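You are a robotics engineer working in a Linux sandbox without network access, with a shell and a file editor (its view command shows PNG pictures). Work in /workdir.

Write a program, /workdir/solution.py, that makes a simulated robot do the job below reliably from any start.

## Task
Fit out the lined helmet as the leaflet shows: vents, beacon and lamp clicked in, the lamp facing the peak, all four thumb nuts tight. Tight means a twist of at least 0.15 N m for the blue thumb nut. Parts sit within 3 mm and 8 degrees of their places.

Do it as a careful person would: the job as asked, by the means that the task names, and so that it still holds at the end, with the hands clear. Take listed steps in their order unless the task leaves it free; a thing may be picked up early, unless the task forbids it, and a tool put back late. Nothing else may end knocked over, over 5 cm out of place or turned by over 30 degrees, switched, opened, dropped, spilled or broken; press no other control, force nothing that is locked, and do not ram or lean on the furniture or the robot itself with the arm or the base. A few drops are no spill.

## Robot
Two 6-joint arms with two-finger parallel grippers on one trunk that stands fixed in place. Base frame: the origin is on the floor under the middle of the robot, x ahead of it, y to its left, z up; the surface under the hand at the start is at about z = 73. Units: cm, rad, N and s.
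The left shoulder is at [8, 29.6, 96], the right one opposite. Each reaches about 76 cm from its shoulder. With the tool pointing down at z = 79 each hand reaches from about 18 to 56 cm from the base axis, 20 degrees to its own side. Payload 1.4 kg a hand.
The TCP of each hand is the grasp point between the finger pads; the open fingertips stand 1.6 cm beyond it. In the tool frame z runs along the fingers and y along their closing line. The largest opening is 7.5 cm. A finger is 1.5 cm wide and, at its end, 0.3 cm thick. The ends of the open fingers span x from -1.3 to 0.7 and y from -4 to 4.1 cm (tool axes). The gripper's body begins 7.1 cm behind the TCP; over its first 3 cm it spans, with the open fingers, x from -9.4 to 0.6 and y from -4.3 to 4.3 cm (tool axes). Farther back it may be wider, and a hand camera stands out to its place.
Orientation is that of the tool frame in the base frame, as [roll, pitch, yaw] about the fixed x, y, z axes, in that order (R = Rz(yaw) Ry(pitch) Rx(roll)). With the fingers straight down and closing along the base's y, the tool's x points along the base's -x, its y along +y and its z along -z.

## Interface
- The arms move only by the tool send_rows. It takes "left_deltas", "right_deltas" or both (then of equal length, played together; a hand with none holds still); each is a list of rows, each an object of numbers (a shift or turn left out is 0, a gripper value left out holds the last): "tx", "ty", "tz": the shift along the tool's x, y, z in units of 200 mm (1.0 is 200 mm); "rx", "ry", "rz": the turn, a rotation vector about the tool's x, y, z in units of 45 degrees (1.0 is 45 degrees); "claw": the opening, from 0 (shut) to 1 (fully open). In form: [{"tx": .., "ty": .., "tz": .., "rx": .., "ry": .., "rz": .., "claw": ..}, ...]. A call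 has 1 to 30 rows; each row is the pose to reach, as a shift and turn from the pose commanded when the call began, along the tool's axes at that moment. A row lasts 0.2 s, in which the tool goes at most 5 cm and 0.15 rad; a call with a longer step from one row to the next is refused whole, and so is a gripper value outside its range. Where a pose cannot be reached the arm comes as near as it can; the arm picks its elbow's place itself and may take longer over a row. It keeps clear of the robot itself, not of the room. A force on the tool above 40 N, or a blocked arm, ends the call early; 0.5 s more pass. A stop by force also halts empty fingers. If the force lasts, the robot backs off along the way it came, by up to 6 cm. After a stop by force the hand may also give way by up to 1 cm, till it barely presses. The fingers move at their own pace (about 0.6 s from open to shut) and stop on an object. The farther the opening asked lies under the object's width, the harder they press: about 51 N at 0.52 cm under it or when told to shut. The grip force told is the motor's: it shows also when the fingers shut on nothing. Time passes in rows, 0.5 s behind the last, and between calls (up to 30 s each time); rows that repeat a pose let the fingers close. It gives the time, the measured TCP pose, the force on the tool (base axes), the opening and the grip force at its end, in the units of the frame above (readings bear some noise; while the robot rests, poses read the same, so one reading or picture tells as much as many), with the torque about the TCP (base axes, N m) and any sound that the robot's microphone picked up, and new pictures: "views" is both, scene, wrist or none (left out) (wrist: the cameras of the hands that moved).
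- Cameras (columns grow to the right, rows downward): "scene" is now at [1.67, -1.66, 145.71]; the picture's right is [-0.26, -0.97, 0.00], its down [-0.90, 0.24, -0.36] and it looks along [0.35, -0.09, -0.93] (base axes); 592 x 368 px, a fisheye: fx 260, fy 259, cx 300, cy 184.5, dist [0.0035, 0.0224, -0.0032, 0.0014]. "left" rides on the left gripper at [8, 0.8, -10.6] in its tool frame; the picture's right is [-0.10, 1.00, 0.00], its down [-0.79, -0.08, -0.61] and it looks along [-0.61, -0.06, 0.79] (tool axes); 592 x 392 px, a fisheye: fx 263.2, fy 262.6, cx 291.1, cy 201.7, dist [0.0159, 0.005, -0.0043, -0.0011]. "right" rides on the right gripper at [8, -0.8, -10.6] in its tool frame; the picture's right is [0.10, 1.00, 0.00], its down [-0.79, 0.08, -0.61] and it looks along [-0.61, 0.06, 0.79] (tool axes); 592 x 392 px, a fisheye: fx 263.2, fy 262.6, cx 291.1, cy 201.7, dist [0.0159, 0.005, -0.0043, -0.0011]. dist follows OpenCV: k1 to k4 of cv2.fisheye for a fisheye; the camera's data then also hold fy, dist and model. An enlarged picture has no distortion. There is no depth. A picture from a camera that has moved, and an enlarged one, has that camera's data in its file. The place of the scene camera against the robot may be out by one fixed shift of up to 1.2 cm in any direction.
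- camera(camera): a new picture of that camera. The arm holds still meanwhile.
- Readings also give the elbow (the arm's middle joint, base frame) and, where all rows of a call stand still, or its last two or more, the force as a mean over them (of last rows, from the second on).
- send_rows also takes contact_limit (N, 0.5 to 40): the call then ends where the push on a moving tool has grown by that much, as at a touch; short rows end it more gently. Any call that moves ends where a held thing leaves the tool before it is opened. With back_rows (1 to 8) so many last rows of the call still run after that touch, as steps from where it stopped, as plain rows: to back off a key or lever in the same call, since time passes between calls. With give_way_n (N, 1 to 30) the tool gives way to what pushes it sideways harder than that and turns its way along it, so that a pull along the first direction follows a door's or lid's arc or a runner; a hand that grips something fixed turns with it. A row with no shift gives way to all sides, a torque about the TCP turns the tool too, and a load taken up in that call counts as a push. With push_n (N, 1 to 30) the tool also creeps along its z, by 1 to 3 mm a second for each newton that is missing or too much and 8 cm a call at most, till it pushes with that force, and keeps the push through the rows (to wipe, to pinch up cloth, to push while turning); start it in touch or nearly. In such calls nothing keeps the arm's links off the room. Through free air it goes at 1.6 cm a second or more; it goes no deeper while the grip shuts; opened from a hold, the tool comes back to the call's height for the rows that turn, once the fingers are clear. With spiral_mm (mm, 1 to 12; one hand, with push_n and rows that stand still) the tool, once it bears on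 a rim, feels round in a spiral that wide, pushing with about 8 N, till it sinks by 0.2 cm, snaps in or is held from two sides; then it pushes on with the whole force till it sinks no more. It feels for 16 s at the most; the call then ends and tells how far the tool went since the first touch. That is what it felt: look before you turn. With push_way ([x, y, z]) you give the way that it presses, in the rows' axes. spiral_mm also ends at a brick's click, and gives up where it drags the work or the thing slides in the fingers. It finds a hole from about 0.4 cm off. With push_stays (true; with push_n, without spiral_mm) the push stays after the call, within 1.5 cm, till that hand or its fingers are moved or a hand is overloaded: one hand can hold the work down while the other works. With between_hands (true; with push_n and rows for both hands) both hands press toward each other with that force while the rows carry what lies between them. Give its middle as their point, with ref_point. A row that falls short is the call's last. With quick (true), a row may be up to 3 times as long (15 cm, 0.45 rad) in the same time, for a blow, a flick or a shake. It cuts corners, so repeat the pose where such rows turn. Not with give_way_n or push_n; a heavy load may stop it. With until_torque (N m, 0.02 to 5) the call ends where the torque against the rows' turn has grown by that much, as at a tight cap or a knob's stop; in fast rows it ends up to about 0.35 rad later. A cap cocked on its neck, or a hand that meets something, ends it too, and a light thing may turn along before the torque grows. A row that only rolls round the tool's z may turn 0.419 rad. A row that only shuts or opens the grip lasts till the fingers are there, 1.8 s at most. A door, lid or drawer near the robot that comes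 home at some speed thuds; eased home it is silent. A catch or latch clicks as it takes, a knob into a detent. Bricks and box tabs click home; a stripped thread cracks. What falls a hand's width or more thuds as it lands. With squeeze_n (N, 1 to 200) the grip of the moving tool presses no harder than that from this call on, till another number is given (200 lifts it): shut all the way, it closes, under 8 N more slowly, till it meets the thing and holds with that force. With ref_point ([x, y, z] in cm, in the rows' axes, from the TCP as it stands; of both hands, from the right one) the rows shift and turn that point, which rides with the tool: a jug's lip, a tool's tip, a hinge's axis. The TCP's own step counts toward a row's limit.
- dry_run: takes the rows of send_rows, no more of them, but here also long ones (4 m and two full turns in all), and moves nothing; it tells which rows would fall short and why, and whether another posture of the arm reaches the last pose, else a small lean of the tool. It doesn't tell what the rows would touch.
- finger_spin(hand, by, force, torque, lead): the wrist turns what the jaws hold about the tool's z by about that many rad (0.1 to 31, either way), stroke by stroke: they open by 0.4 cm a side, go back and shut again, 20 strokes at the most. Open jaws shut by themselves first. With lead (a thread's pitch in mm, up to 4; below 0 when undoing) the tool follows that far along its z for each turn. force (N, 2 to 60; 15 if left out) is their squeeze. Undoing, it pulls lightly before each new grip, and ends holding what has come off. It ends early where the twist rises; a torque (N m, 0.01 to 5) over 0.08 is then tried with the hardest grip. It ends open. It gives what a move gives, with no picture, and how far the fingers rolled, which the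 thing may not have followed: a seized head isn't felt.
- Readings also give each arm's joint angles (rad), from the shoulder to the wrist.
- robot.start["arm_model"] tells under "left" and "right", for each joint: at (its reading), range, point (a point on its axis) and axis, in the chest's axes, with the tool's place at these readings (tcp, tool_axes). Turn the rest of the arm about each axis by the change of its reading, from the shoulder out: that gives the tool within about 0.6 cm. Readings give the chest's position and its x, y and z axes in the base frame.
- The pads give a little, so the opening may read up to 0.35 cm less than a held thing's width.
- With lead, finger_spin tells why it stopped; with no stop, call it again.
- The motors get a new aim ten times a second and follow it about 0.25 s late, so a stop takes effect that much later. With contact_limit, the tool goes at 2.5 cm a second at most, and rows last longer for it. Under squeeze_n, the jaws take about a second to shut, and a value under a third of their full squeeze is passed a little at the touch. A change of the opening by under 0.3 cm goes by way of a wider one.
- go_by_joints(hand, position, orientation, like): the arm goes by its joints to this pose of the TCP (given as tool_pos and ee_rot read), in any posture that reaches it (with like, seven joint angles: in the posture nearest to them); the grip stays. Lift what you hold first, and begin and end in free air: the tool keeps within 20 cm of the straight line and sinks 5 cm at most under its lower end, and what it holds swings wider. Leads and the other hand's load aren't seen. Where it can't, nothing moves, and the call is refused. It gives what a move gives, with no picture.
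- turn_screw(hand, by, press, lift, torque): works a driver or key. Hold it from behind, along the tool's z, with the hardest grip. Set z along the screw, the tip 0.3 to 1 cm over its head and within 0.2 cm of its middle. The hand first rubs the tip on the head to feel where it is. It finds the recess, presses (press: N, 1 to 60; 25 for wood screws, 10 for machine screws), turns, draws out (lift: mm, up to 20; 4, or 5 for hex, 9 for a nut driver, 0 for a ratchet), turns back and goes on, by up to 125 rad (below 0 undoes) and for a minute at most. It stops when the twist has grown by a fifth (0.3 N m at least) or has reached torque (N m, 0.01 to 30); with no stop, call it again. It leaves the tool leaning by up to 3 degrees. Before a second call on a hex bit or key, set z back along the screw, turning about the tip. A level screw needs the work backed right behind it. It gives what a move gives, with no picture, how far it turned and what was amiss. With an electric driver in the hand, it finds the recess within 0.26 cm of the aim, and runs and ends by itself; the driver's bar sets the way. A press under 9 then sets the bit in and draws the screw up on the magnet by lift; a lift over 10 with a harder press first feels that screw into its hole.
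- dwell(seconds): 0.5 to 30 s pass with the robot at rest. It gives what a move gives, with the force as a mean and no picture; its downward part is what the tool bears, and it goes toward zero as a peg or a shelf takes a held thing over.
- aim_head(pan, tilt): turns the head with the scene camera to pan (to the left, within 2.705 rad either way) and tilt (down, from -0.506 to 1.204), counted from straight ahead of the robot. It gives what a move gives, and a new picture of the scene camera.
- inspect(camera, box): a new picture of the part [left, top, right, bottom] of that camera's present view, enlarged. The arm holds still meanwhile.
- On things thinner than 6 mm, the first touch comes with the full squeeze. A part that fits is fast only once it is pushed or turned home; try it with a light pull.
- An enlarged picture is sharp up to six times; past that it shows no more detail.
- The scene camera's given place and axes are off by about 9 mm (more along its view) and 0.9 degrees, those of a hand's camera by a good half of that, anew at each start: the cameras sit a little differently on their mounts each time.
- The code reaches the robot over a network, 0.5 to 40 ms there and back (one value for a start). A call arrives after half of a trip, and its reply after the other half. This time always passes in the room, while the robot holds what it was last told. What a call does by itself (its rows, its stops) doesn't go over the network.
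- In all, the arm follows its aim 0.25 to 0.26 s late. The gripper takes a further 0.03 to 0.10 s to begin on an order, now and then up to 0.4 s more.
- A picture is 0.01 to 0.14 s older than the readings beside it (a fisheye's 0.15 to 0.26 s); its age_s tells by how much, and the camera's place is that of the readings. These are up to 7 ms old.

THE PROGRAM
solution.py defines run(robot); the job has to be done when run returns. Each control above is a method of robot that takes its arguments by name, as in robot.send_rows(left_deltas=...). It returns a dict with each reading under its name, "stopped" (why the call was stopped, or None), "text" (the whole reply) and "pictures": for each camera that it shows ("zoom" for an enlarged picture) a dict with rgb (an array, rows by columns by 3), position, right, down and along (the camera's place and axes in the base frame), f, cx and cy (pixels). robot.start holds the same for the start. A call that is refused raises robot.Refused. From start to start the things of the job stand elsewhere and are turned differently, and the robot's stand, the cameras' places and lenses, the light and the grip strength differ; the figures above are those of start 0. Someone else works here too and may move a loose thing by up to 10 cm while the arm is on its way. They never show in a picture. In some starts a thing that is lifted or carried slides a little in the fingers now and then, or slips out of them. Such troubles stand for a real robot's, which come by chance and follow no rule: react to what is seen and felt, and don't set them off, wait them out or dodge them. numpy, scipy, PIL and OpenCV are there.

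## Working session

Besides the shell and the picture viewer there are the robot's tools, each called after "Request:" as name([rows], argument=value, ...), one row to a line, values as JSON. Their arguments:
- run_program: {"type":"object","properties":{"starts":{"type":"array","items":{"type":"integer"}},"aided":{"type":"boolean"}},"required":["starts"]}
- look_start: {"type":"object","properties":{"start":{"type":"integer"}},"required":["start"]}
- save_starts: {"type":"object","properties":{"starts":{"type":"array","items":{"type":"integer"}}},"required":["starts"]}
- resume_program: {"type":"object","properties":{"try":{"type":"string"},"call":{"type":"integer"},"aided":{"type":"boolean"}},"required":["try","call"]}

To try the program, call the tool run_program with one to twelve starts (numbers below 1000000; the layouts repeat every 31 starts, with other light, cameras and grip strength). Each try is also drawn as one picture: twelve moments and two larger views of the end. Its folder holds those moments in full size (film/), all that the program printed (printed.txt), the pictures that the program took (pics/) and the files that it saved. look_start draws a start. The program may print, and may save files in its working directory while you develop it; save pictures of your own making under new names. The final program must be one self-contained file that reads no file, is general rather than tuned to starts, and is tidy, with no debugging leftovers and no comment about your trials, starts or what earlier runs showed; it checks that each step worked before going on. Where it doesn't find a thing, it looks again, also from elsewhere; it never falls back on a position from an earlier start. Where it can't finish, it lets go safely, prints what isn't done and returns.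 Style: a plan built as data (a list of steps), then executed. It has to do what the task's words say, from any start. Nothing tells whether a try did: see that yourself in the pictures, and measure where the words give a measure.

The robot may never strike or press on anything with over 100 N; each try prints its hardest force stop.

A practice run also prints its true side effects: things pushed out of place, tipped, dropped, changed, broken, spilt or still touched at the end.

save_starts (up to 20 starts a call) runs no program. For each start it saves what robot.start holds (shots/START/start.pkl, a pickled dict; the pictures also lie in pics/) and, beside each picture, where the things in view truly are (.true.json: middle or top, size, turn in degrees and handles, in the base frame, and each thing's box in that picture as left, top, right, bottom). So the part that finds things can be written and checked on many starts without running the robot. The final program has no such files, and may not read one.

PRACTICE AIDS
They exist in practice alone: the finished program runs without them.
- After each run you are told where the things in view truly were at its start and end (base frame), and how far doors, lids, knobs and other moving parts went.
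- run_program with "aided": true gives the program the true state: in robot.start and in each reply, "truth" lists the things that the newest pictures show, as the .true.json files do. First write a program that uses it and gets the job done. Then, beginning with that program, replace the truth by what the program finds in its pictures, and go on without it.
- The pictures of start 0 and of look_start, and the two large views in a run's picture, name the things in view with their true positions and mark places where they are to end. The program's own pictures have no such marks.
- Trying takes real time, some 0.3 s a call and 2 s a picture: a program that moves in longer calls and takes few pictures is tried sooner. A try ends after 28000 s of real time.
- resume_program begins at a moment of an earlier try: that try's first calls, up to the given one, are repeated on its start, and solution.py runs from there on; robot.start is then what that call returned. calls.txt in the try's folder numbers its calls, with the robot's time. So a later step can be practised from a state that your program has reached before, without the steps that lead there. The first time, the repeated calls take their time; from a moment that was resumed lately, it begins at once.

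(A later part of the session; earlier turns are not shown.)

```bash
cd /workdir && cat src/g_plan.py
```

```text
# ---------------------------------------------------------------------------- choosing grasps

TIP_CORNERS = np.array([(x, 0, FINGER[0][0]) for x in FINGER[0][1:3]])
SNUG, AMPLE = 0.6, 1.8
REGRASP_COST = 3
SEAT_LEANS = np.array([0, 2, 5, 8])
STROKE_STEP = 7.5
RUN_UP = 0.5


@dataclass(eq=False)
class Seat:
    """A part's place on the helmet, and how far the part goes down from where it first can touch."""
    frame: np.ndarray
    depth: float


@dataclass
class Transfer:
    """One pick and place: the tool's pose in the part, and the part's pose on the bench or at last on its seat."""
    thing: Thing
    arm: Arm
    grasp: np.ndarray
    width: float
    target: np.ndarray
    is_last: bool
    cost: float


@dataclass
class Shove:
    """One push along the bench: where the tool starts, and which way and how far the part goes."""
    arm: Arm
    tool: np.ndarray
    way: np.ndarray
    length: float
    cost: float


@cache
def grasps(kind):
    """The tool's poses in a part, by grasp and spin, with the grips that they use."""
    found = {}
    for number, grip in enumerate(kind.grips):
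        ahead = np.cross(grip.closing, Y if grip.closing is X else X)
        for side, pitch in product((1, -1), range(0, 360, 5)):
            closing = side * grip.closing
            turn = np.c_[np.cross(closing, ahead), closing, ahead] @ about(Y, pitch)
            place, tips = np.array(grip.centre, float), (TIP_CORNERS - PAD) @ turn[2]
            place -= grip.short * turn[:, 2]
            if turn[2, 2] < -0.3:
                place[2] = max(place[2], grip.band[0] - tips.min())
            elif turn[2, 2] > 0.3:
                place[2] = min(place[2], grip.band[1] - tips.max())
            tool = pose(place, turn) @ pose(-PAD)
            points, radii = hand_balls(grip.width + SNUG)
            if clearances(kind.shape, carry(tool, points), radii, 1).min() > 0.1:
                found.setdefault((number, *(turn[2] if kind.is_round else turn).round(3).ravel()), (tool, grip))
    tools, grips = zip(*found.values())
    return pose(turn=kind.spins) @ np.array(tools)[:, None], grips


def way_back(tool):
    """The way by which the hand comes to the bench and leaves it."""
    return unit(Z - tool[..., :3, 2])


def awkwardness(arm, tools, widths, retreat, obstacles=None):
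    """How near poses of the tool come to the arm's limits and to obstacles; infinite where it fails."""
    q, slack = arm.solve(np.array([tools, shifted(tools, retreat)]))
    slack = slack.min(0)
    cost = np.where(slack > 0.06, 2 * ramp(slack, 0.35, 0.06) ** 2 + 0.5 * angle(tools[:, :3, 2], -Z) ** 2, np.inf)
    for tool in arm.shunned:
        is_near = norm((tools - tool)[:, :3, 3], axis=1) < 2.5
        cost += 2.5 * is_near * ramp(norm((tools - tool)[:, :3, :3], axis=(1, 2)), 1.4, 0.4)
    if obstacles is not None:
        for angles, spare, least in ((q[0], SNUG, 0.1), (q.mean(0), SNUG, 0.1), (q[1], SNUG, 0.1), (q[0], AMPLE, -9)):
            open_ = np.flatnonzero(np.isfinite(cost))
            room = arm.room(angles[open_], widths[open_] + spare, obstacles, 0.5, caution=3) if len(open_) else 0
            cost[open_] += np.where(room > least, 0.7 * ramp(room, 0.5, max(least, -0.2)), np.inf)
    return cost


def sockets_in_view(arm, tools, widths):
    """How many of the helmet's sockets the hand's camera sees past the fingers."""
    eye = arm.mount[:3, 3]
    sights = carry(inv(tools), [(x, y, SOCKET_HEIGHT) for x, y, _ in SOCKETS]) - eye
    _, y, z = np.moveaxis(eye + sights * (0.6 - eye[0]) / np.minimum(sights[..., :1], -0.1), -1, 0)
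    return ((z > 3) | (z > -5) & (np.abs(y) > widths[:, None] / 2 + 1.5 - 0.45 * z)).sum(1)


def grasp_costs(arm, kind, frames, obstacles=None, seat=None):
    """The cost of each grasp and spin of a part, at poses that differ only in place and heading."""
    tools, grips = grasps(kind)
    widths = np.array([grip.width for grip in grips])
    down = tools[..., :3, :3].swapaxes(-1, -2) @ -frames[0, 2, :3]
    usable = (down[..., 2] > 0.5) & (np.abs(down[..., 1]) < (0.7 if obstacles else 0.4))
    grasp, spin = np.nonzero(usable & np.array([[grip.fits or seat is None] for grip in grips]))
    placed = (frames[:, None] @ tools[grasp, spin]).reshape(-1, 4, 4)
    retreat = 4 * way_back(placed) if seat is None else (seat.depth + 1.2) * Z
    cost = awkwardness(arm, placed, np.tile(widths[grasp], len(frames)), retreat, obstacles)
    cost += 4 * placed[:, 2, 1] ** 2 + np.tile(np.array([grip.cost for grip in grips])[grasp], len(frames))
    if seat is not None:
        rise = np.arcsin(unit(carry(placed, arm.mount[:3, 3]) - frames[0, :3, 3])[:, 2])
        cost += 10 * ramp(rise, 40 * DEG, 10 * DEG) ** 2 + np.where(rise > 10 * DEG, 0, np.inf)
        cost += 1.5 * kind.is_round * ramp(rise, 60 * DEG, 80 * DEG)
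        cost += 6 * ramp(sockets_in_view(arm, placed, widths[grasp]), 4, 0) ** 3
    costs = np.full((len(frames), *usable.shape), np.inf)
    costs[:, grasp, spin] = cost.reshape(len(frames), -1)
    return costs


def free_places(bench, thing):
    """Points of the bench, well away from its edges, where a part may be set down to be taken anew."""
    points = np.array(list(product(np.arange(-15, 13, 2.5), np.arange(-52.5, 50, 2.5), [0.0])))
    points[:, 2] = floor_under(points)
    size = min(thing.kind.radius, 3)
    floors = floor_under(points[:, None] + (size + 0.9) * circle(8))
    points = points[(floors == points[:, 2:]).all(1) & (points[:, 2] <= BOARD_TOP)]
    room = clearances(neighbours(bench, thing), points + 0.7 * Z, size, thing.kind.radius + 1)
    places = []
    for number in np.argsort(norm(points, axis=1) / 100 - room - points[:, 2]):
        if room[number] > 1.2 and all(norm(points[number] - place) > 8 for place in places):
            places.append(points[number])
    return places[:20]


def neighbours(bench, thing):
    return bench.others(thing) + PEGS + SURFACES[2:] + HELMET[:1] + [bench.leaflet]


def lies_free(bench, thing, frame):
    """Whether a part at a pose would lie on one level and clear of everything else."""
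    points = carry(frame, thing.kind.hull.points)
    return np.ptp(floor_under(points)) == 0 and clearances(neighbours(bench, thing), points, 0).min() > 1


def grasp_table(bench, thing, frames, seat=None):
    """The costs of holding a part at some poses, clear of obstacles: by pose, by arm and grasp, and by spin."""
    return np.hstack([grasp_costs(arm.holding(None), thing.kind, frames, bench.obstacles(arm, thing, parked=True), seat)
                      for arm in bench.arms])


def plan_chain(bench, thing, ends, targets=None):
    """The first transfer of the cheapest chain to a good hold on a part; its cost is infinite if there is none.

    The ends tell by arm and grasp what it costs to end with that hold, the targets where the tool then goes.
    """
    kind, (tools, grips) = thing.kind, grasps(thing.kind)
    by_spin = grasp_table(bench, thing, thing.frame[None])[0]
    take, places = by_spin.min(1), free_places(bench, thing)

    def transfer(column, target, is_last, cost):
        arm, grasp = divmod(column, len(grips))
        tool = tools[grasp, by_spin[column].argmin()]
        return Transfer(thing, bench.arms[arm], tool, grips[grasp].width, target @ inv(tool), is_last, cost)

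    column = (take + ends).argmin()
    best = transfer(column, np.eye(4) if targets is None else targets[column], True, (take + ends).min())
    if places and best.cost > take.min() + REGRASP_COST + ends.min():
        groups = [np.array([kind.lying(turn, place) for turn in kind.headings(rest, 30) for place in places])
                  for rest in kind.rests]
        frames, spins = np.concatenate(groups), {}
        table = np.block([[grasp_costs(arm, kind, group).min(2) for arm in bench.arms] for group in groups]) + 0.6
        if kind.radius > 3:
            table[[not lies_free(bench, thing, frame) for frame in frames]] = np.inf
        for _ in range(120):
            onward = ends
            for _ in range(3):
                by_way_of = table + REGRASP_COST + (table + onward).min(1, keepdims=True)
                onward = np.minimum(onward, by_way_of.min(0))
            number, column = np.unravel_index((take + by_way_of).argmin(), table.shape)
            cost = take[column] + by_way_of[number, column]
            if cost >= best.cost:
                break
            if number in spins:
                return transfer(column, frames[number] @ tools[column % len(grips), spins[number][column]], False, cost)
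            checked = grasp_table(bench, thing, frames[[number]])[0]
            table[number], spins[number] = checked.min(1), checked.argmin(1)
    return best


def plan_seating(bench, thing, seat):
    """The first transfer toward a seat. If that is hard to reach, the part may lean some degrees toward the robot."""
    frames = nudged(seat.frame, np.outer(SEAT_LEANS, np.r_[0, 0, 0, -DEG * Y]))
    costs = np.hstack([grasp_table(bench, thing, bench.helmet @ frame[None], seat)[0] + lean
                       for frame, lean in zip(frames, SEAT_LEANS)])
    tools = np.hstack([frame @ np.tile(grasps(thing.kind)[0], (2, 1, 1, 1)) for frame in frames])
    return plan_chain(bench, thing, costs.min(1), tools[np.arange(len(costs)), costs.argmin(1)])


def choose_transfer(bench, kind, plan):
    """The transfer of the handiest part of a kind. Those by the helmet go first, before more is in their way."""
    things = bench.lying_about(kind)
    near = [thing for thing in things if abs(thing.middle[1]) < 22]
    behind = [thing for thing in near if thing.middle[0] > 0]
    return min(map(plan, behind or near or things), key=lambda transfer: transfer.cost)


def plan_hold(bench, thing, seat):
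    """The best hold on a part that stands in its seat, a little higher than to pick it up."""
    (tools, grips), costs = grasps(thing.kind), grasp_table(bench, thing, bench.helmet @ seat.frame[None], seat)
    arm, grasp, spin = np.unravel_index(costs.argmin(), (2, *tools.shape[:2]))
    if np.isinf(costs.min()):
        raise Trouble(f"no hand can press the {thing.kind.name}")
    return bench.arms[arm], shifted(tools[grasp, spin], 0.2 * Z), grips[grasp].width


def plan_stroke(bench, nut, seat):
    """The arm that best turns a nut on its stud, and the tool's poses in the nut through one clockwise stroke."""
    tools, choices = grasps(NUT)[0], []
    costs = grasp_table(bench, nut, bench.helmet @ seat.frame[None], seat)[0]
    for count in range(2, 10):
        windows = np.arange(len(ROUND))[:, None] - np.arange(count)
        total = costs[:, windows].mean(2) + 0.3 * costs[:, windows].max(2) + 8 / (count - 1)
        choices.append((total.min(), count, *np.unravel_index(total.argmin(), (2, *tools.shape[:2]))))
    cost, count, arm, grasp, first = min(choices)
    if np.isinf(cost):
        raise Trouble("no hand can turn the thumb nut")
    return bench.arms[arm], pose(turn=about(Z, np.arange(2 * count - 1) * -STROKE_STEP)) @ tools[grasp, first]


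# ---------------------------------------------------------------------------- choosing shoves

def take_costs(bench, thing, shifts=np.zeros((1, 3))):
    """How hard a part would be to take if it were shifted by so much."""
    return grasp_table(bench, thing, shifted(thing.frame, shifts)).min((1, 2))


def free_run(bench, thing, way):
    """How far a part can slide one way before it meets something or an edge."""
    points, lengths = carry(thing.frame, thing.kind.hull.points[::3]), np.arange(0, 22, 0.25)
    floor = floor_under(thing.middle)
    around = neighbours(bench, thing) + WALLS + [solid for solid in SURFACES if solid.bounds[1][2] > floor]
    room = clearances(around, points + lengths[:, None, None] * way, 0, 1).min(1)
    free = (room > min(room[0], 0) - 0.05) & (floor_under(thing.middle + np.outer(lengths + 0.7, way)) == floor)
    return lengths[np.minimum.accumulate(free)].max(initial=0)


def ways_out(bench, thing):
    """Shifts that would make a part clearly easier to take even if it strays a little, each with its cost."""
    enough, found = take_costs(bench, thing)[0] - 1, []
    for way in circle(12):
        run = free_run(bench, thing, way)
        lengths = np.minimum(run, [length for length in (0, 1, 2, 3.2, 4.8, 7, 10, 14, 20) if run >= 0.75 * length])
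        costs = take_costs(bench, thing, np.outer(lengths, way)) + lengths / 8
        choices = [(take_costs(bench, thing, length * way + 0.35 * circle(3)).clip(0, 7).mean() + length / 8, length)
                   for cost, length in sorted(zip(costs, lengths))[:2] if cost < enough]
        found += [(cost, length * way) for cost, length in sorted(choices)[:1] if cost < enough]
    return sorted(found, key=lambda aim: aim[0])


def touching(thing, way, probe, height, turns):
    """Poses of the tool at which some of its points touch a part from behind, and how poorly each would push."""
    axes, under = np.c_[way, np.cross(Z, way), Z], np.r_[thing.middle[:2], floor_under(thing.middle)]
    part = (carry(thing.frame, thing.kind.points) - under) @ axes
    ahead, aside, up = np.moveaxis(probe @ (np.swapaxes(turns, 1, 2) @ axes), -1, 0)
    lift = height - up.min(1)
    low, lowest = (up + lift[:, None] < max(level, height + 0.4) for level in (part[:, 2].max(), 0))
    front, foot = (np.where(some, ahead, -np.inf).max(1) for some in (low, lowest))
    face = low & (ahead > front[:, None] - 0.25)
    left, right = np.where(face, aside, -np.inf).max(1), np.where(face, aside, np.inf).min(1)
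    places = under + np.c_[part[:, 0].min() - front, -(left + right) / 2, lift] @ axes.T
    return pose(places, turns), 2 * ramp(left - right, 3, 0.3) ** 2 + 3 * ramp(front - foot, 0.2, 1.2)


def way_up(tool, way):
    """The way by which the hand leaves the bench without catching a part that it has pushed."""
    back = way_back(tool)
    return 3 * unit(back - np.multiply.outer(np.maximum(back @ way, 0), way))


def best_shove(bench, arm, load, thing, shift):
    """Searches the turns of the tool for the best one to shove a part with; the cost is infinite if none does."""
    way, obstacles = unit(shift), bench.obstacles(arm, but=thing, parked=True)
    opening, height = (RAKE_GRIP.width, 0.6) if load else (0, 0.4)
    finger = np.linspace(FINGER_POINTS[:24], FINGER_POINTS[6:30], 3, endpoint=False).reshape(-1, 3) + Y * opening / 2
    probe = np.concatenate([finger, finger * (1, -1, 1), *([carry(load.frame, load.kind.samples)] if load else [])])
    turns = Rotation.random(6000, random_state=RANDOM).as_matrix()
    turns = turns[turns[:, 2, 2] < -0.2]
    for spread in (0.12, 0.06, 0.03, 0.015, 0):
        tools, costs = touching(thing, way, probe, height, turns)
        tools = shifted(tools, np.array([-RUN_UP * way, shift])[:, None])
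        q, slack = arm.solve(np.r_[tools, shifted(tools, way_up(tools, way))])
        slack, room = slack.min(0), np.full(len(turns), -9.0)
        some = np.argsort(-np.minimum(slack, 0.1), kind="stable")[:500]
        room[some] = arm.holding(load).room(q[:, some], opening, obstacles, height, caution=3).min(0)
        fault = np.maximum(0.06 - slack, 0) * 5 + np.maximum(0.1 - room, 0)
        costs += ramp(slack, 0.3, 0.06) + 1.5 * ramp(room, height, 0.1) + 50 * fault + 9 * (fault > 0)
        best = np.argsort(costs)[:15]
        turns = np.r_[turns[best], rot(RANDOM.normal(0, spread, (150, 3))) @ turns[np.tile(best, 10)]]
    return Shove(arm, tools[0, best[0]], way, norm(shift), np.inf if fault[best[0]] else costs[best[0]])


def plan_shove(bench, thing, aims, hands):
    """The best first shove on one of the ways out, by one of some pairs of an arm and its load."""
    best = Shove(None, None, None, 0, np.inf)
    for (cost, shift), (arm, load), share in product(aims, hands, (1, 0.3)):
        handicap = cost - aims[0][0] + 2 * (share < 1)
        if handicap < best.cost:
            shove = best_shove(bench, arm, load, thing, unit(shift) * min(norm(shift), share * (5 if load else 3)))
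            shove.cost += handicap
            best = min(best, shove, key=lambda shove: shove.cost)
    return best


def rake_costs(bench, thing, aims):
    """By arm and grasp, how poorly the rail would shove a part if it stuck out ahead of the fingers."""
    tools, grips = grasps(RAIL)
    costs = np.full((2, len(grips)), np.inf)
    for (side, arm), pitch in product(enumerate(bench.arms), (35, 45)):
        chosen = np.isclose(tools[:, 0, 0, 2], np.sin(pitch * DEG)) & (tools[:, 0, 2, 2] < 0) & (tools[:, 0, 0, 0] < 0)
        for grasp in np.flatnonzero(chosen & [grip is RAKE_GRIP for grip in grips]):
            costs[side, grasp] = plan_shove(bench, thing, aims, [(arm, Thing(RAIL, inv(tools[grasp, 0])))]).cost
    return costs.ravel()
```

```bash
cd /workdir && cat src/f_bench.py
```

```text
# ---------------------------------------------------------------------------- finding things

def seek(picture, image, points, weights, guess, spread):
    """The pose near a guess at which weighted points gather the most of an image."""
    best = np.zeros((1, 6))
    for stage in range(9):
        count, width = (4000, 1) if stage < 3 else (2000, 0.9 * 0.68 ** stage)
        around = best[RANDOM.integers(len(best), size=count)] * (stage >= 3)
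        steps = np.r_[best, around + RANDOM.normal(size=(count, 6)) * spread * width]
        pixels = picture.project(carry(nudged(guess, steps), points)).astype(np.float32)
        scores = cv2.remap(image.astype(np.float32), pixels, None, cv2.INTER_LINEAR) @ weights
        best = steps[np.argsort(-scores)[:120 - 13 * stage]]
    return nudged(guess, best[0]), scores.max() / weights[weights > 0].sum()


def seek_sheet(picture, image, corners, guess, spread):
    """Finds a rectangle that stands out in an image."""
    points, shares = [], np.linspace(0.1, 0.9, 6)[:, None]
    for start, end, onward in zip(corners, np.roll(corners, -1, 0), np.roll(corners, -2, 0)):
        points += [start + (end - start) * shares + unit(onward - end) * inset for inset in (0.6, -0.6, 3, -3)]
    return seek(picture, image, np.concatenate(points), np.tile(np.repeat([1, -1], 6), 8), guess, spread)


def fit_helmet(picture, guess, fitted, spread, blockers=(), **options):
    """Fits the helmet with those of its parts that have no play. The spread holds for its crown."""
    parts = [solid.moved(thing.frame) for thing in fitted if thing.kind.is_round for solid in thing.kind.vivid]
    shape = moved(HELMET + parts, pose(-CROWN))
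    blockers = [*blockers, *(thing.hull.moved(guess) for thing in fitted if not thing.kind.is_round)]
    fit = fit_edges(shape, guess @ pose(CROWN), picture, spread, blockers=blockers, **options)
    return Fit(fit.frame @ pose(-CROWN), fit.support, fit.edges)


def refind_helmet(picture, guess, fitted, spread, blockers=()):
    """Fits the helmet, from ever farther starts as long as the picture bears the fit out poorly."""
    best = fit_helmet(picture, guess, fitted, spread, blockers)
    for count in range(40):
        if best.support > 0.72 - 0.15 * (count > 6) or best.edges < 25:
            break
        step = RANDOM.normal(0, (0.3, 0.3, 0, 0, 0, 0.03)) * min(0.7 + count / 10, 2)
        other = fit_helmet(picture, nudged(guess, step), fitted, np.multiply(spread, (3, 3, 1, 1, 1, 4)), blockers)
        best = other if other.support > best.support + 0.08 else best
    return best


def levelled(helmet):
    """The helmet's pose, set flat on the board."""
    return pose(carry(helmet, CROWN) * (1, 1, 0), rot(rotvec(helmet[:3, :3]) * Z))


def seek_helmet(picture, guess, spread, blockers=()):
    """Finds the bare helmet by the bright rings of its sockets."""
    grey = picture.rgb.min(2).astype(np.float32)
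    ridges = np.clip(cv2.GaussianBlur(grey, (0, 0), 1.5) - cv2.GaussianBlur(grey, (0, 0), 4), -20, 30)
    points = np.concatenate([circle(12) * ring + (x, y, 0) for x, y, ring in SOCKETS])
    crown, _ = seek(picture, cv2.GaussianBlur(ridges, (0, 0), 1), points, np.ones(len(points)),
                    guess @ pose(CROWN), spread)
    return fit_helmet(picture, crown @ pose(-CROWN), [], [2] * 3 + [0.1] * 3, blockers, reaches=(0.2, 0.15, 0.1, 0.05))


def camera_pose(data):
    left, _, right = np.linalg.svd(np.array([data["right"], data["down"], data["along"]], float).T)
    return pose(data["position"], left @ right)


def floor_under(points):
    """The height of the table, the board or a holder under points; beside the table it is far down."""
    return np.max([np.where(((points > low) & (points < high))[..., :2].all(-1), high[2], -99)
                   for low, high in (solid.bounds for solid in SURFACES)], 0)


def over_floors(eye, ray, height):
    """The points of a ray that are at some height over the bench or over the helmet's crown."""
    points = []
    for low, high in (solid.bounds for solid in FLOORS):
        point = eye + ray * (high[2] + height - eye[2]) / min(ray[2], -0.05)
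        if ((point > low) & (point < high))[:2].all() and floor_under(point + 0.6 * circle(4)).min() <= high[2]:
            points.append(point)
    return [point for point in points if point[2] < eye[2]]


def grounded(kind, frame, eye):
    """The pose of a part on the bench, slid along the line of sight till it touches."""
    way = unit(eye - frame[:3, 3])
    for _ in range(3):
        gap = clearances(SURFACES, carry(frame, kind.points), 0).min()
        frame = shifted(frame, -way * gap * (gap < 3))
    return frame


def likely_turns(patch, turns, count):
    """Those turns of a part whose outlines match best, no two of them alike, with their scores."""
    chosen = []
    for score, turn in sorted(((patch.match(turn)[0], turn) for turn in turns), key=lambda entry: -entry[0]):
        if len(chosen) < count and all(patch.kind.difference(turn, other) > 25 * DEG for _, other in chosen):
            chosen.append((score, turn))
    return chosen


def locate(kind, picture, point, search, blockers, expected=np.eye(3)):
    """Finds how a loose part lies near a point. In doubt it is taken to be tilted as expected."""
    patch, blockers = Patch(picture, kind, point, search, blockers), [*blockers, *SURFACES[1:]]
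    guesses = [(*guess, 0.012) for guess in [(0.9, expected), *likely_turns(patch, kind.resting, 8)]]
    guesses += [(*guess, 0.15) for turns in kind.leaning for guess in likely_turns(patch, turns, 1)]
    enough, results = max(guess[0] for guess in guesses[1:]) - 0.12, []

    def weigh(middle, turn, play):
        fit = fit_edges(moved(kind.shape, pose(-kind.middle)), pose(middle, turn), picture,
                        (2, 2, 0.4, play, play, 0.3), blockers=blockers,
                        reaches=(0.12 * kind.radius + 0.1, 0.25, 0.15, 0.1, 0.05))
        frame = fit.frame @ pose(-kind.middle)
        score = patch.match(frame[:3, :3])[0]
        unsteady = ramp(norm(rotvec(kind.topple(frame[:3, :3]))), 2 * DEG, 8 * DEG)
        is_propped = np.ptp(floor_under(middle + kind.radius * circle(8)).clip(0)) > 0
        is_expected = frame[:3, 2] @ expected[:, 2] > 0.9
        merit = (fit.support + 0.15 * np.log(1 + fit.support * fit.edges) + 2 * score + 0.1 * is_expected
                 + likeness(moved(kind.shape, frame), picture, blockers) - unsteady * (0.08 if is_propped else 0.2))
        support = fit.support * ramp(fit.edges, 0, 10 * kind.radius) * ramp(score, 0.4, 0.7)
        results.append((merit, Fit(frame, support, fit.edges)))
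        return max(results, key=lambda result: result[0])[1]

    for _, turn, play in (guess for guess in guesses if guess[0] > enough):
        turn, _, ray = patch.climb(turn, [Z])
        height = carry(kind.lying(turn, np.zeros(3)), kind.middle)[2]
        middles = [middle for middle in over_floors(picture.eye, ray, height) if abs(middle[2] - point[2]) < 5]
        for middle in middles or [picture.eye + patch.range * ray]:
            best = weigh(middle, turn, play)
    return weigh(carry(best.frame, kind.middle), best.frame[:3, :3], 0.15)


def spots(picture, kind, blockers):
    """Points where a picture shows enough of a part's colour, the largest first."""
    shade = tone(cv2.GaussianBlur(picture.rgb, (0, 0), 1.2), kind.colour)
    level = 0.5
    if kind.colour == "white":
        board = product(np.linspace(*BOARD_X, 8), np.linspace(*BOARD_Y, 20), [BOARD_TOP])
        pixels = picture.project(np.array(list(board)))
        columns, rows = pixels[picture.shows(pixels)].astype(int).T
        level = np.percentile(shade[rows, columns] if len(rows) > 20 else shade, 60) + 0.6
    mask = cv2.morphologyEx((shade > level).astype(np.uint8), cv2.MORPH_CLOSE, np.ones((5, 5), np.uint8))
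    thickness, found = cv2.distanceTransform(np.pad(mask, 1), cv2.DIST_L2, 5)[1:-1, 1:-1].copy(), []
    for _ in range(150):
        _, thickest, _, pixel = cv2.minMaxLoc(thickness)
        if thickest < 2:
            break
        ray = picture.rays(np.array(pixel))
        free, blot = first_hits(blockers, picture.eye, ray[None])[1][0], 1.5 * thickest + 3
        for point in over_floors(picture.eye, ray, 1.2):
            scale = picture.scale(point)
            blot = max(blot, min(kind.radius, 3) * scale)
            in_view = free > norm(point - picture.eye) + (1 if point[2] < SOCKET_HEIGHT else -2)
            if in_view and min(0.16 * kind.radius, 1) < thickest / scale < 1.3 * kind.radius:
                found.append(point)
        cv2.circle(thickness, pixel, int(blot), 0, -1)
    return found


class Bench:
    """What is known of the workplace: where the robot stands, what lies about and what is fitted."""

    def __init__(self, robot):
        self.robot = robot
        self.arms = [Arm(robot, "left"), Arm(robot, "right")]
        self.helmet, self.leaflet = np.eye(4), None
        self.loose, self.fitted = [], []
        self.overview = self.stand = None
        self.misses = 0

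    def lying_about(self, kind):
        return [thing for thing in self.loose if thing.kind is kind]

    def fitted_at(self, seat):
        return next((thing for thing in self.fitted if norm((thing.frame - seat.frame)[:3, 3]) < 0.7), None)

    @contextmanager
    def without(self, thing):
        """Leaves a fitted part out of account for a while."""
        self.fitted.remove(thing)
        try:
            yield
        finally:
            self.fitted.append(thing)

    def tall_things(self, but=None):
        shape = HELMET + [solid for thing in self.fitted if thing is not but for solid in thing.shape]
        return moved([solid for solid in shape if not solid.is_mark], self.helmet) + [self.leaflet]

    def shelf(self, margin=0.25):
        """The shelf that the arms stand on. Each arm tells best where its own end of it is."""
        section = SHELF_SECTION + margin * (X + Z / 2)
        left, right = (carry(arm.base, section + arm.shoulder * Y) for arm in self.arms)
        return Solid(None, np.r_[left + 0.27 * (left - right), right + 0.27 * (right - left)])

    def screens(self, arm=None, tool=None, opening=WIDE_OPEN):
        """What may hide things from the scene camera, or from a hand's camera now or with the tool at a pose."""
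        hand = [] if arm is None else arm.hand(arm.tool, arm.opening) if tool is None else arm.hand(tool, opening)
        return [*self.tall_things(), self.shelf(), *hand]

    def others(self, thing):
        return [other.hull for other in self.loose if other is not thing]

    def obstacles(self, arm, but=None, parked=False):
        others = [other.body(PARKED if parked else other.joints) for other in self.arms if other.name != arm.name]
        loose = [solid for thing in self.loose if thing is not but for solid in thing.shape]
        return SURFACES + PEGS + WALLS + self.tall_things(but) + others + loose

    def park(self, but=None):
        for arm in self.arms:
            if arm is not but and np.abs(arm.joints - PARKED).max() > 0.05:
                arm.travel(PARKED, self.obstacles(arm) if self.leaflet else [])

    def look(self, points, least=45):
        """An enlarged picture from the scene camera."""
        return zoom(self.robot, "scene", self.overview, points, least)

    def find_helmet(self):
        """Finds the board, the helmet on it and the leaflet, and so sets up the bench frame."""
        corners = np.array([(x, y, BOARD_TOP) for x, y in zip(np.repeat(BOARD_X, 2), (*BOARD_Y, *BOARD_Y[::-1]))])
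        for pan, tilt in ((0, 1.05), (0.15, 0.95), (-0.15, 1.15), (0.4, 0.9), (-0.4, 0.9)):
            data = self.robot.aim_head(pan=pan, tilt=tilt)["pictures"]["scene"]
            self.robot.dwell(seconds=0.5)
            data = self.robot.camera(camera="scene")["pictures"]["scene"]
            view = self.overview = Picture(data, camera_pose(data))
            board, _ = seek_sheet(view, tone(view.rgb, "green"), corners, pose((47, 0, 73)), (8, 8, 0.5, 0, 0, 0.1))
            fit = seek_helmet(self.look(carry(board, CROWN + 11 * circle(8))), board, (0.6, 0.6, 0.6, 0.01, 0.01, 0.02))
            if fit.support > 0.6:
                break
        else:
            raise Trouble("the helmet is not to be seen")
        view.frame = inv(fit.frame) @ view.frame
        self.stand = pose(CROWN) @ inv(pose(carry(fit.frame, CROWN), levelled(fit.frame)[:3, :3]))
        for arm in self.arms:
            arm.stand = self.stand
        white = tone(view.rgb, "white")
        white = ramp(white, *np.percentile(white, (50, 97)))
        self.leaflet = LEAFLET.moved(seek_sheet(view, white, LEAFLET_FACE, pose((32, -26, 0)), (5, 6, 0, 0, 0, 0.2))[0])

    def track_helmet(self):
        """Finds the helmet anew, for it has some play between its pegs, and notes which parts are still on it."""
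        picture = self.look(CROWN + 11 * circle(8))
        fit = refind_helmet(picture, self.helmet, self.fitted, (0.3, 0.3, 0.02, 0.001, 0.001, 0.03))
        if fit.support < 0.3:
            raise Trouble("the helmet is not seen in its place")
        self.helmet = levelled(fit.frame)
        for thing in [thing for thing in self.fitted if thing.kind.colour != "white"]:
            if is_gone(Thing(thing.kind, fit.frame @ thing.frame), picture, self.tall_things(thing), 0.5):
                self.fitted.remove(thing)

    def heed_pops(self):
        """Counts those clicked parts as loose again that a hand was nearest to when a pop was heard."""
        for arm in self.arms:
            while arm.pops:
                way = carry(inv(self.helmet), arm.pops.pop())
                gaps = {thing: norm(way - thing.middle, axis=1).min() for thing in self.fitted
                        if thing.kind in (VENT, BEACON, LAMP)}
                for thing, gap in gaps.items():
                    thing.is_fast &= gap > min(gaps.values()) + 1.5

    def missing(self, kind):
        held = [arm.load for arm in self.arms if arm.load]
        return KIT[kind] - sum(thing.kind is kind for thing in self.loose + self.fitted + held)

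    def survey(self, regions, arm=None):
        """Brings the list of loose parts up to date, by the scene camera or by a hand's."""
        look, blockers = (arm or self).look, self.screens(arm)
        pictures = [look(region) for region in regions]
        self.loose = [thing for thing in self.loose if not any(is_gone(thing, view, blockers) for view in pictures)]
        placed = [Thing(thing.kind, self.helmet @ thing.frame) for thing in self.fitted]
        for kind in filter(self.missing, KIT):
            found = []
            for point in (point for picture in pictures for point in spots(picture, kind, blockers)):
                sure = [thing for support, thing in found if support > 0.7]
                known = [thing for thing in self.loose + placed + sure if thing.kind.colour == kind.colour]
                if len(sure) < self.missing(kind) and not any(thing.touches(point) for thing in known):
                    close = look(ball(point, 1.6 * kind.radius))
                    fit = locate(kind, close, point, 0.7 * kind.radius, blockers)
                    frame = grounded(kind, fit.frame, close.eye)
                    found.append((fit.support, Thing(kind, frame, arm is None and fit.support > 0.7)))
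            for support, thing in sorted(found, key=lambda entry: -entry[0]):
                apart = [other.middle - thing.middle for other in self.loose + placed if other.kind is kind]
                is_new = all(norm(np.cross(way, unit(thing.middle - close.eye))) > 0.7 * kind.radius for way in apart)
                is_on_bench = floor_under(thing.middle + 2 * (support < 0.7) * circle(4)).min() >= 0
                if support > 0.45 and is_new and is_on_bench and self.missing(kind):
                    self.loose.append(thing)


def in_sight(picture, thing, blockers):
    rim = thing.middle + min(0.7 * thing.kind.radius, 1.3) * circle(6)
    return visible(picture, np.r_[rim, rim + Z], blockers).all()


def is_gone(thing, picture, blockers, least=0.75):
    """Whether a picture shows the place of a part without it."""
    return (in_sight(picture, thing, blockers)
            and Patch(picture, thing.kind, thing.middle, 0.5, blockers).match(thing.frame[:3, :3])[0] < least)


def look_round(bench):
    """Takes in the bench from the head."""
    bench.park()
    if bench.leaflet is None:
        bench.find_helmet()
    else:
        bench.track_helmet()
    bench.survey([list(product((-22, 30), (y - 24, y + 24), [0])) for y in (-38, -2, 34)])


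def visible(picture, points, blockers):
    ways = points - picture.eye
    is_free = first_hits(blockers, picture.eye, unit(ways))[1] > norm(ways, axis=1)
    return is_free & picture.shows(picture.project(points), 15)


def search(bench, kinds=KIT):
    """Looks for missing parts from the head, then with the hands where the head cannot see, then everywhere."""
    look_round(bench)
    points = np.array(list(product(np.arange(TABLE_X[0] + 1, 34, 2), np.arange(-55, 56, 2), [0.5])))
    points = points[clearances([HELMET[0], bench.leaflet], points + Z, 0) > 0.7]
    hidden = ~visible(bench.overview, points, bench.screens())
    for unseen in (points[hidden], points[::5]):
        for _ in range(6):
            if not any(map(bench.missing, kinds)):
                return
            if not len(unseen):
                break
            target = max(unseen, key=lambda point: (norm(unseen - point, axis=1) < 10).sum())
            near, views = norm(unseen - target, axis=1) < 18, []
            for arm in bench.arms:
                for q in viewpoints(arm, target, bench.obstacles(arm, parked=True), (22, 42), 3)[0][:150]:
                    tool = arm.tool_at(q)
                    seen = near & visible(Picture(arm.lens, tool @ arm.mount), unseen, bench.screens(arm, tool))
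                    views.append((seen.sum(), arm, q, seen))
            count, arm, q, seen = max(views, key=lambda view: view[0], default=(0, None, None, None))
            if count:
                bench.park(but=arm)
                arm.go(arm.tool_at(q), bench.obstacles(arm), WIDE_OPEN)
                bench.survey([(unseen[seen, None] + 3 * circle(4)).reshape(-1, 3)], arm)
            unseen = unseen[~(seen if count else near)]


def viewpoints(arm, target, obstacles, distances, room, count=3000):
    """Joint angles, chosen at random, at which the hand's camera looks at a point past the fingertips."""
    turns = (about(Z, RANDOM.uniform(0, 360, count)) @ about(Y, RANDOM.uniform(125, 215, count))
             @ about(X, RANDOM.uniform(-45, 45, count)))
    sight = arm.mount[:3, :3] @ unit(np.array([0, -0.33, 1]))
    ahead = arm.mount[:3, 3] + np.outer(RANDOM.uniform(*distances, count), sight)
    tools = pose(target - np.einsum("nij,nj->ni", turns, ahead), turns)
    q, slack = arm.solve(tools)
    steep = -(turns @ sight)[:, 2]
    q, steep = q[slack > 0.15], steep[slack > 0.15]
    free = arm.room(q, WIDE_OPEN, obstacles, room + 1) > room
    return q[free], steep[free]
```

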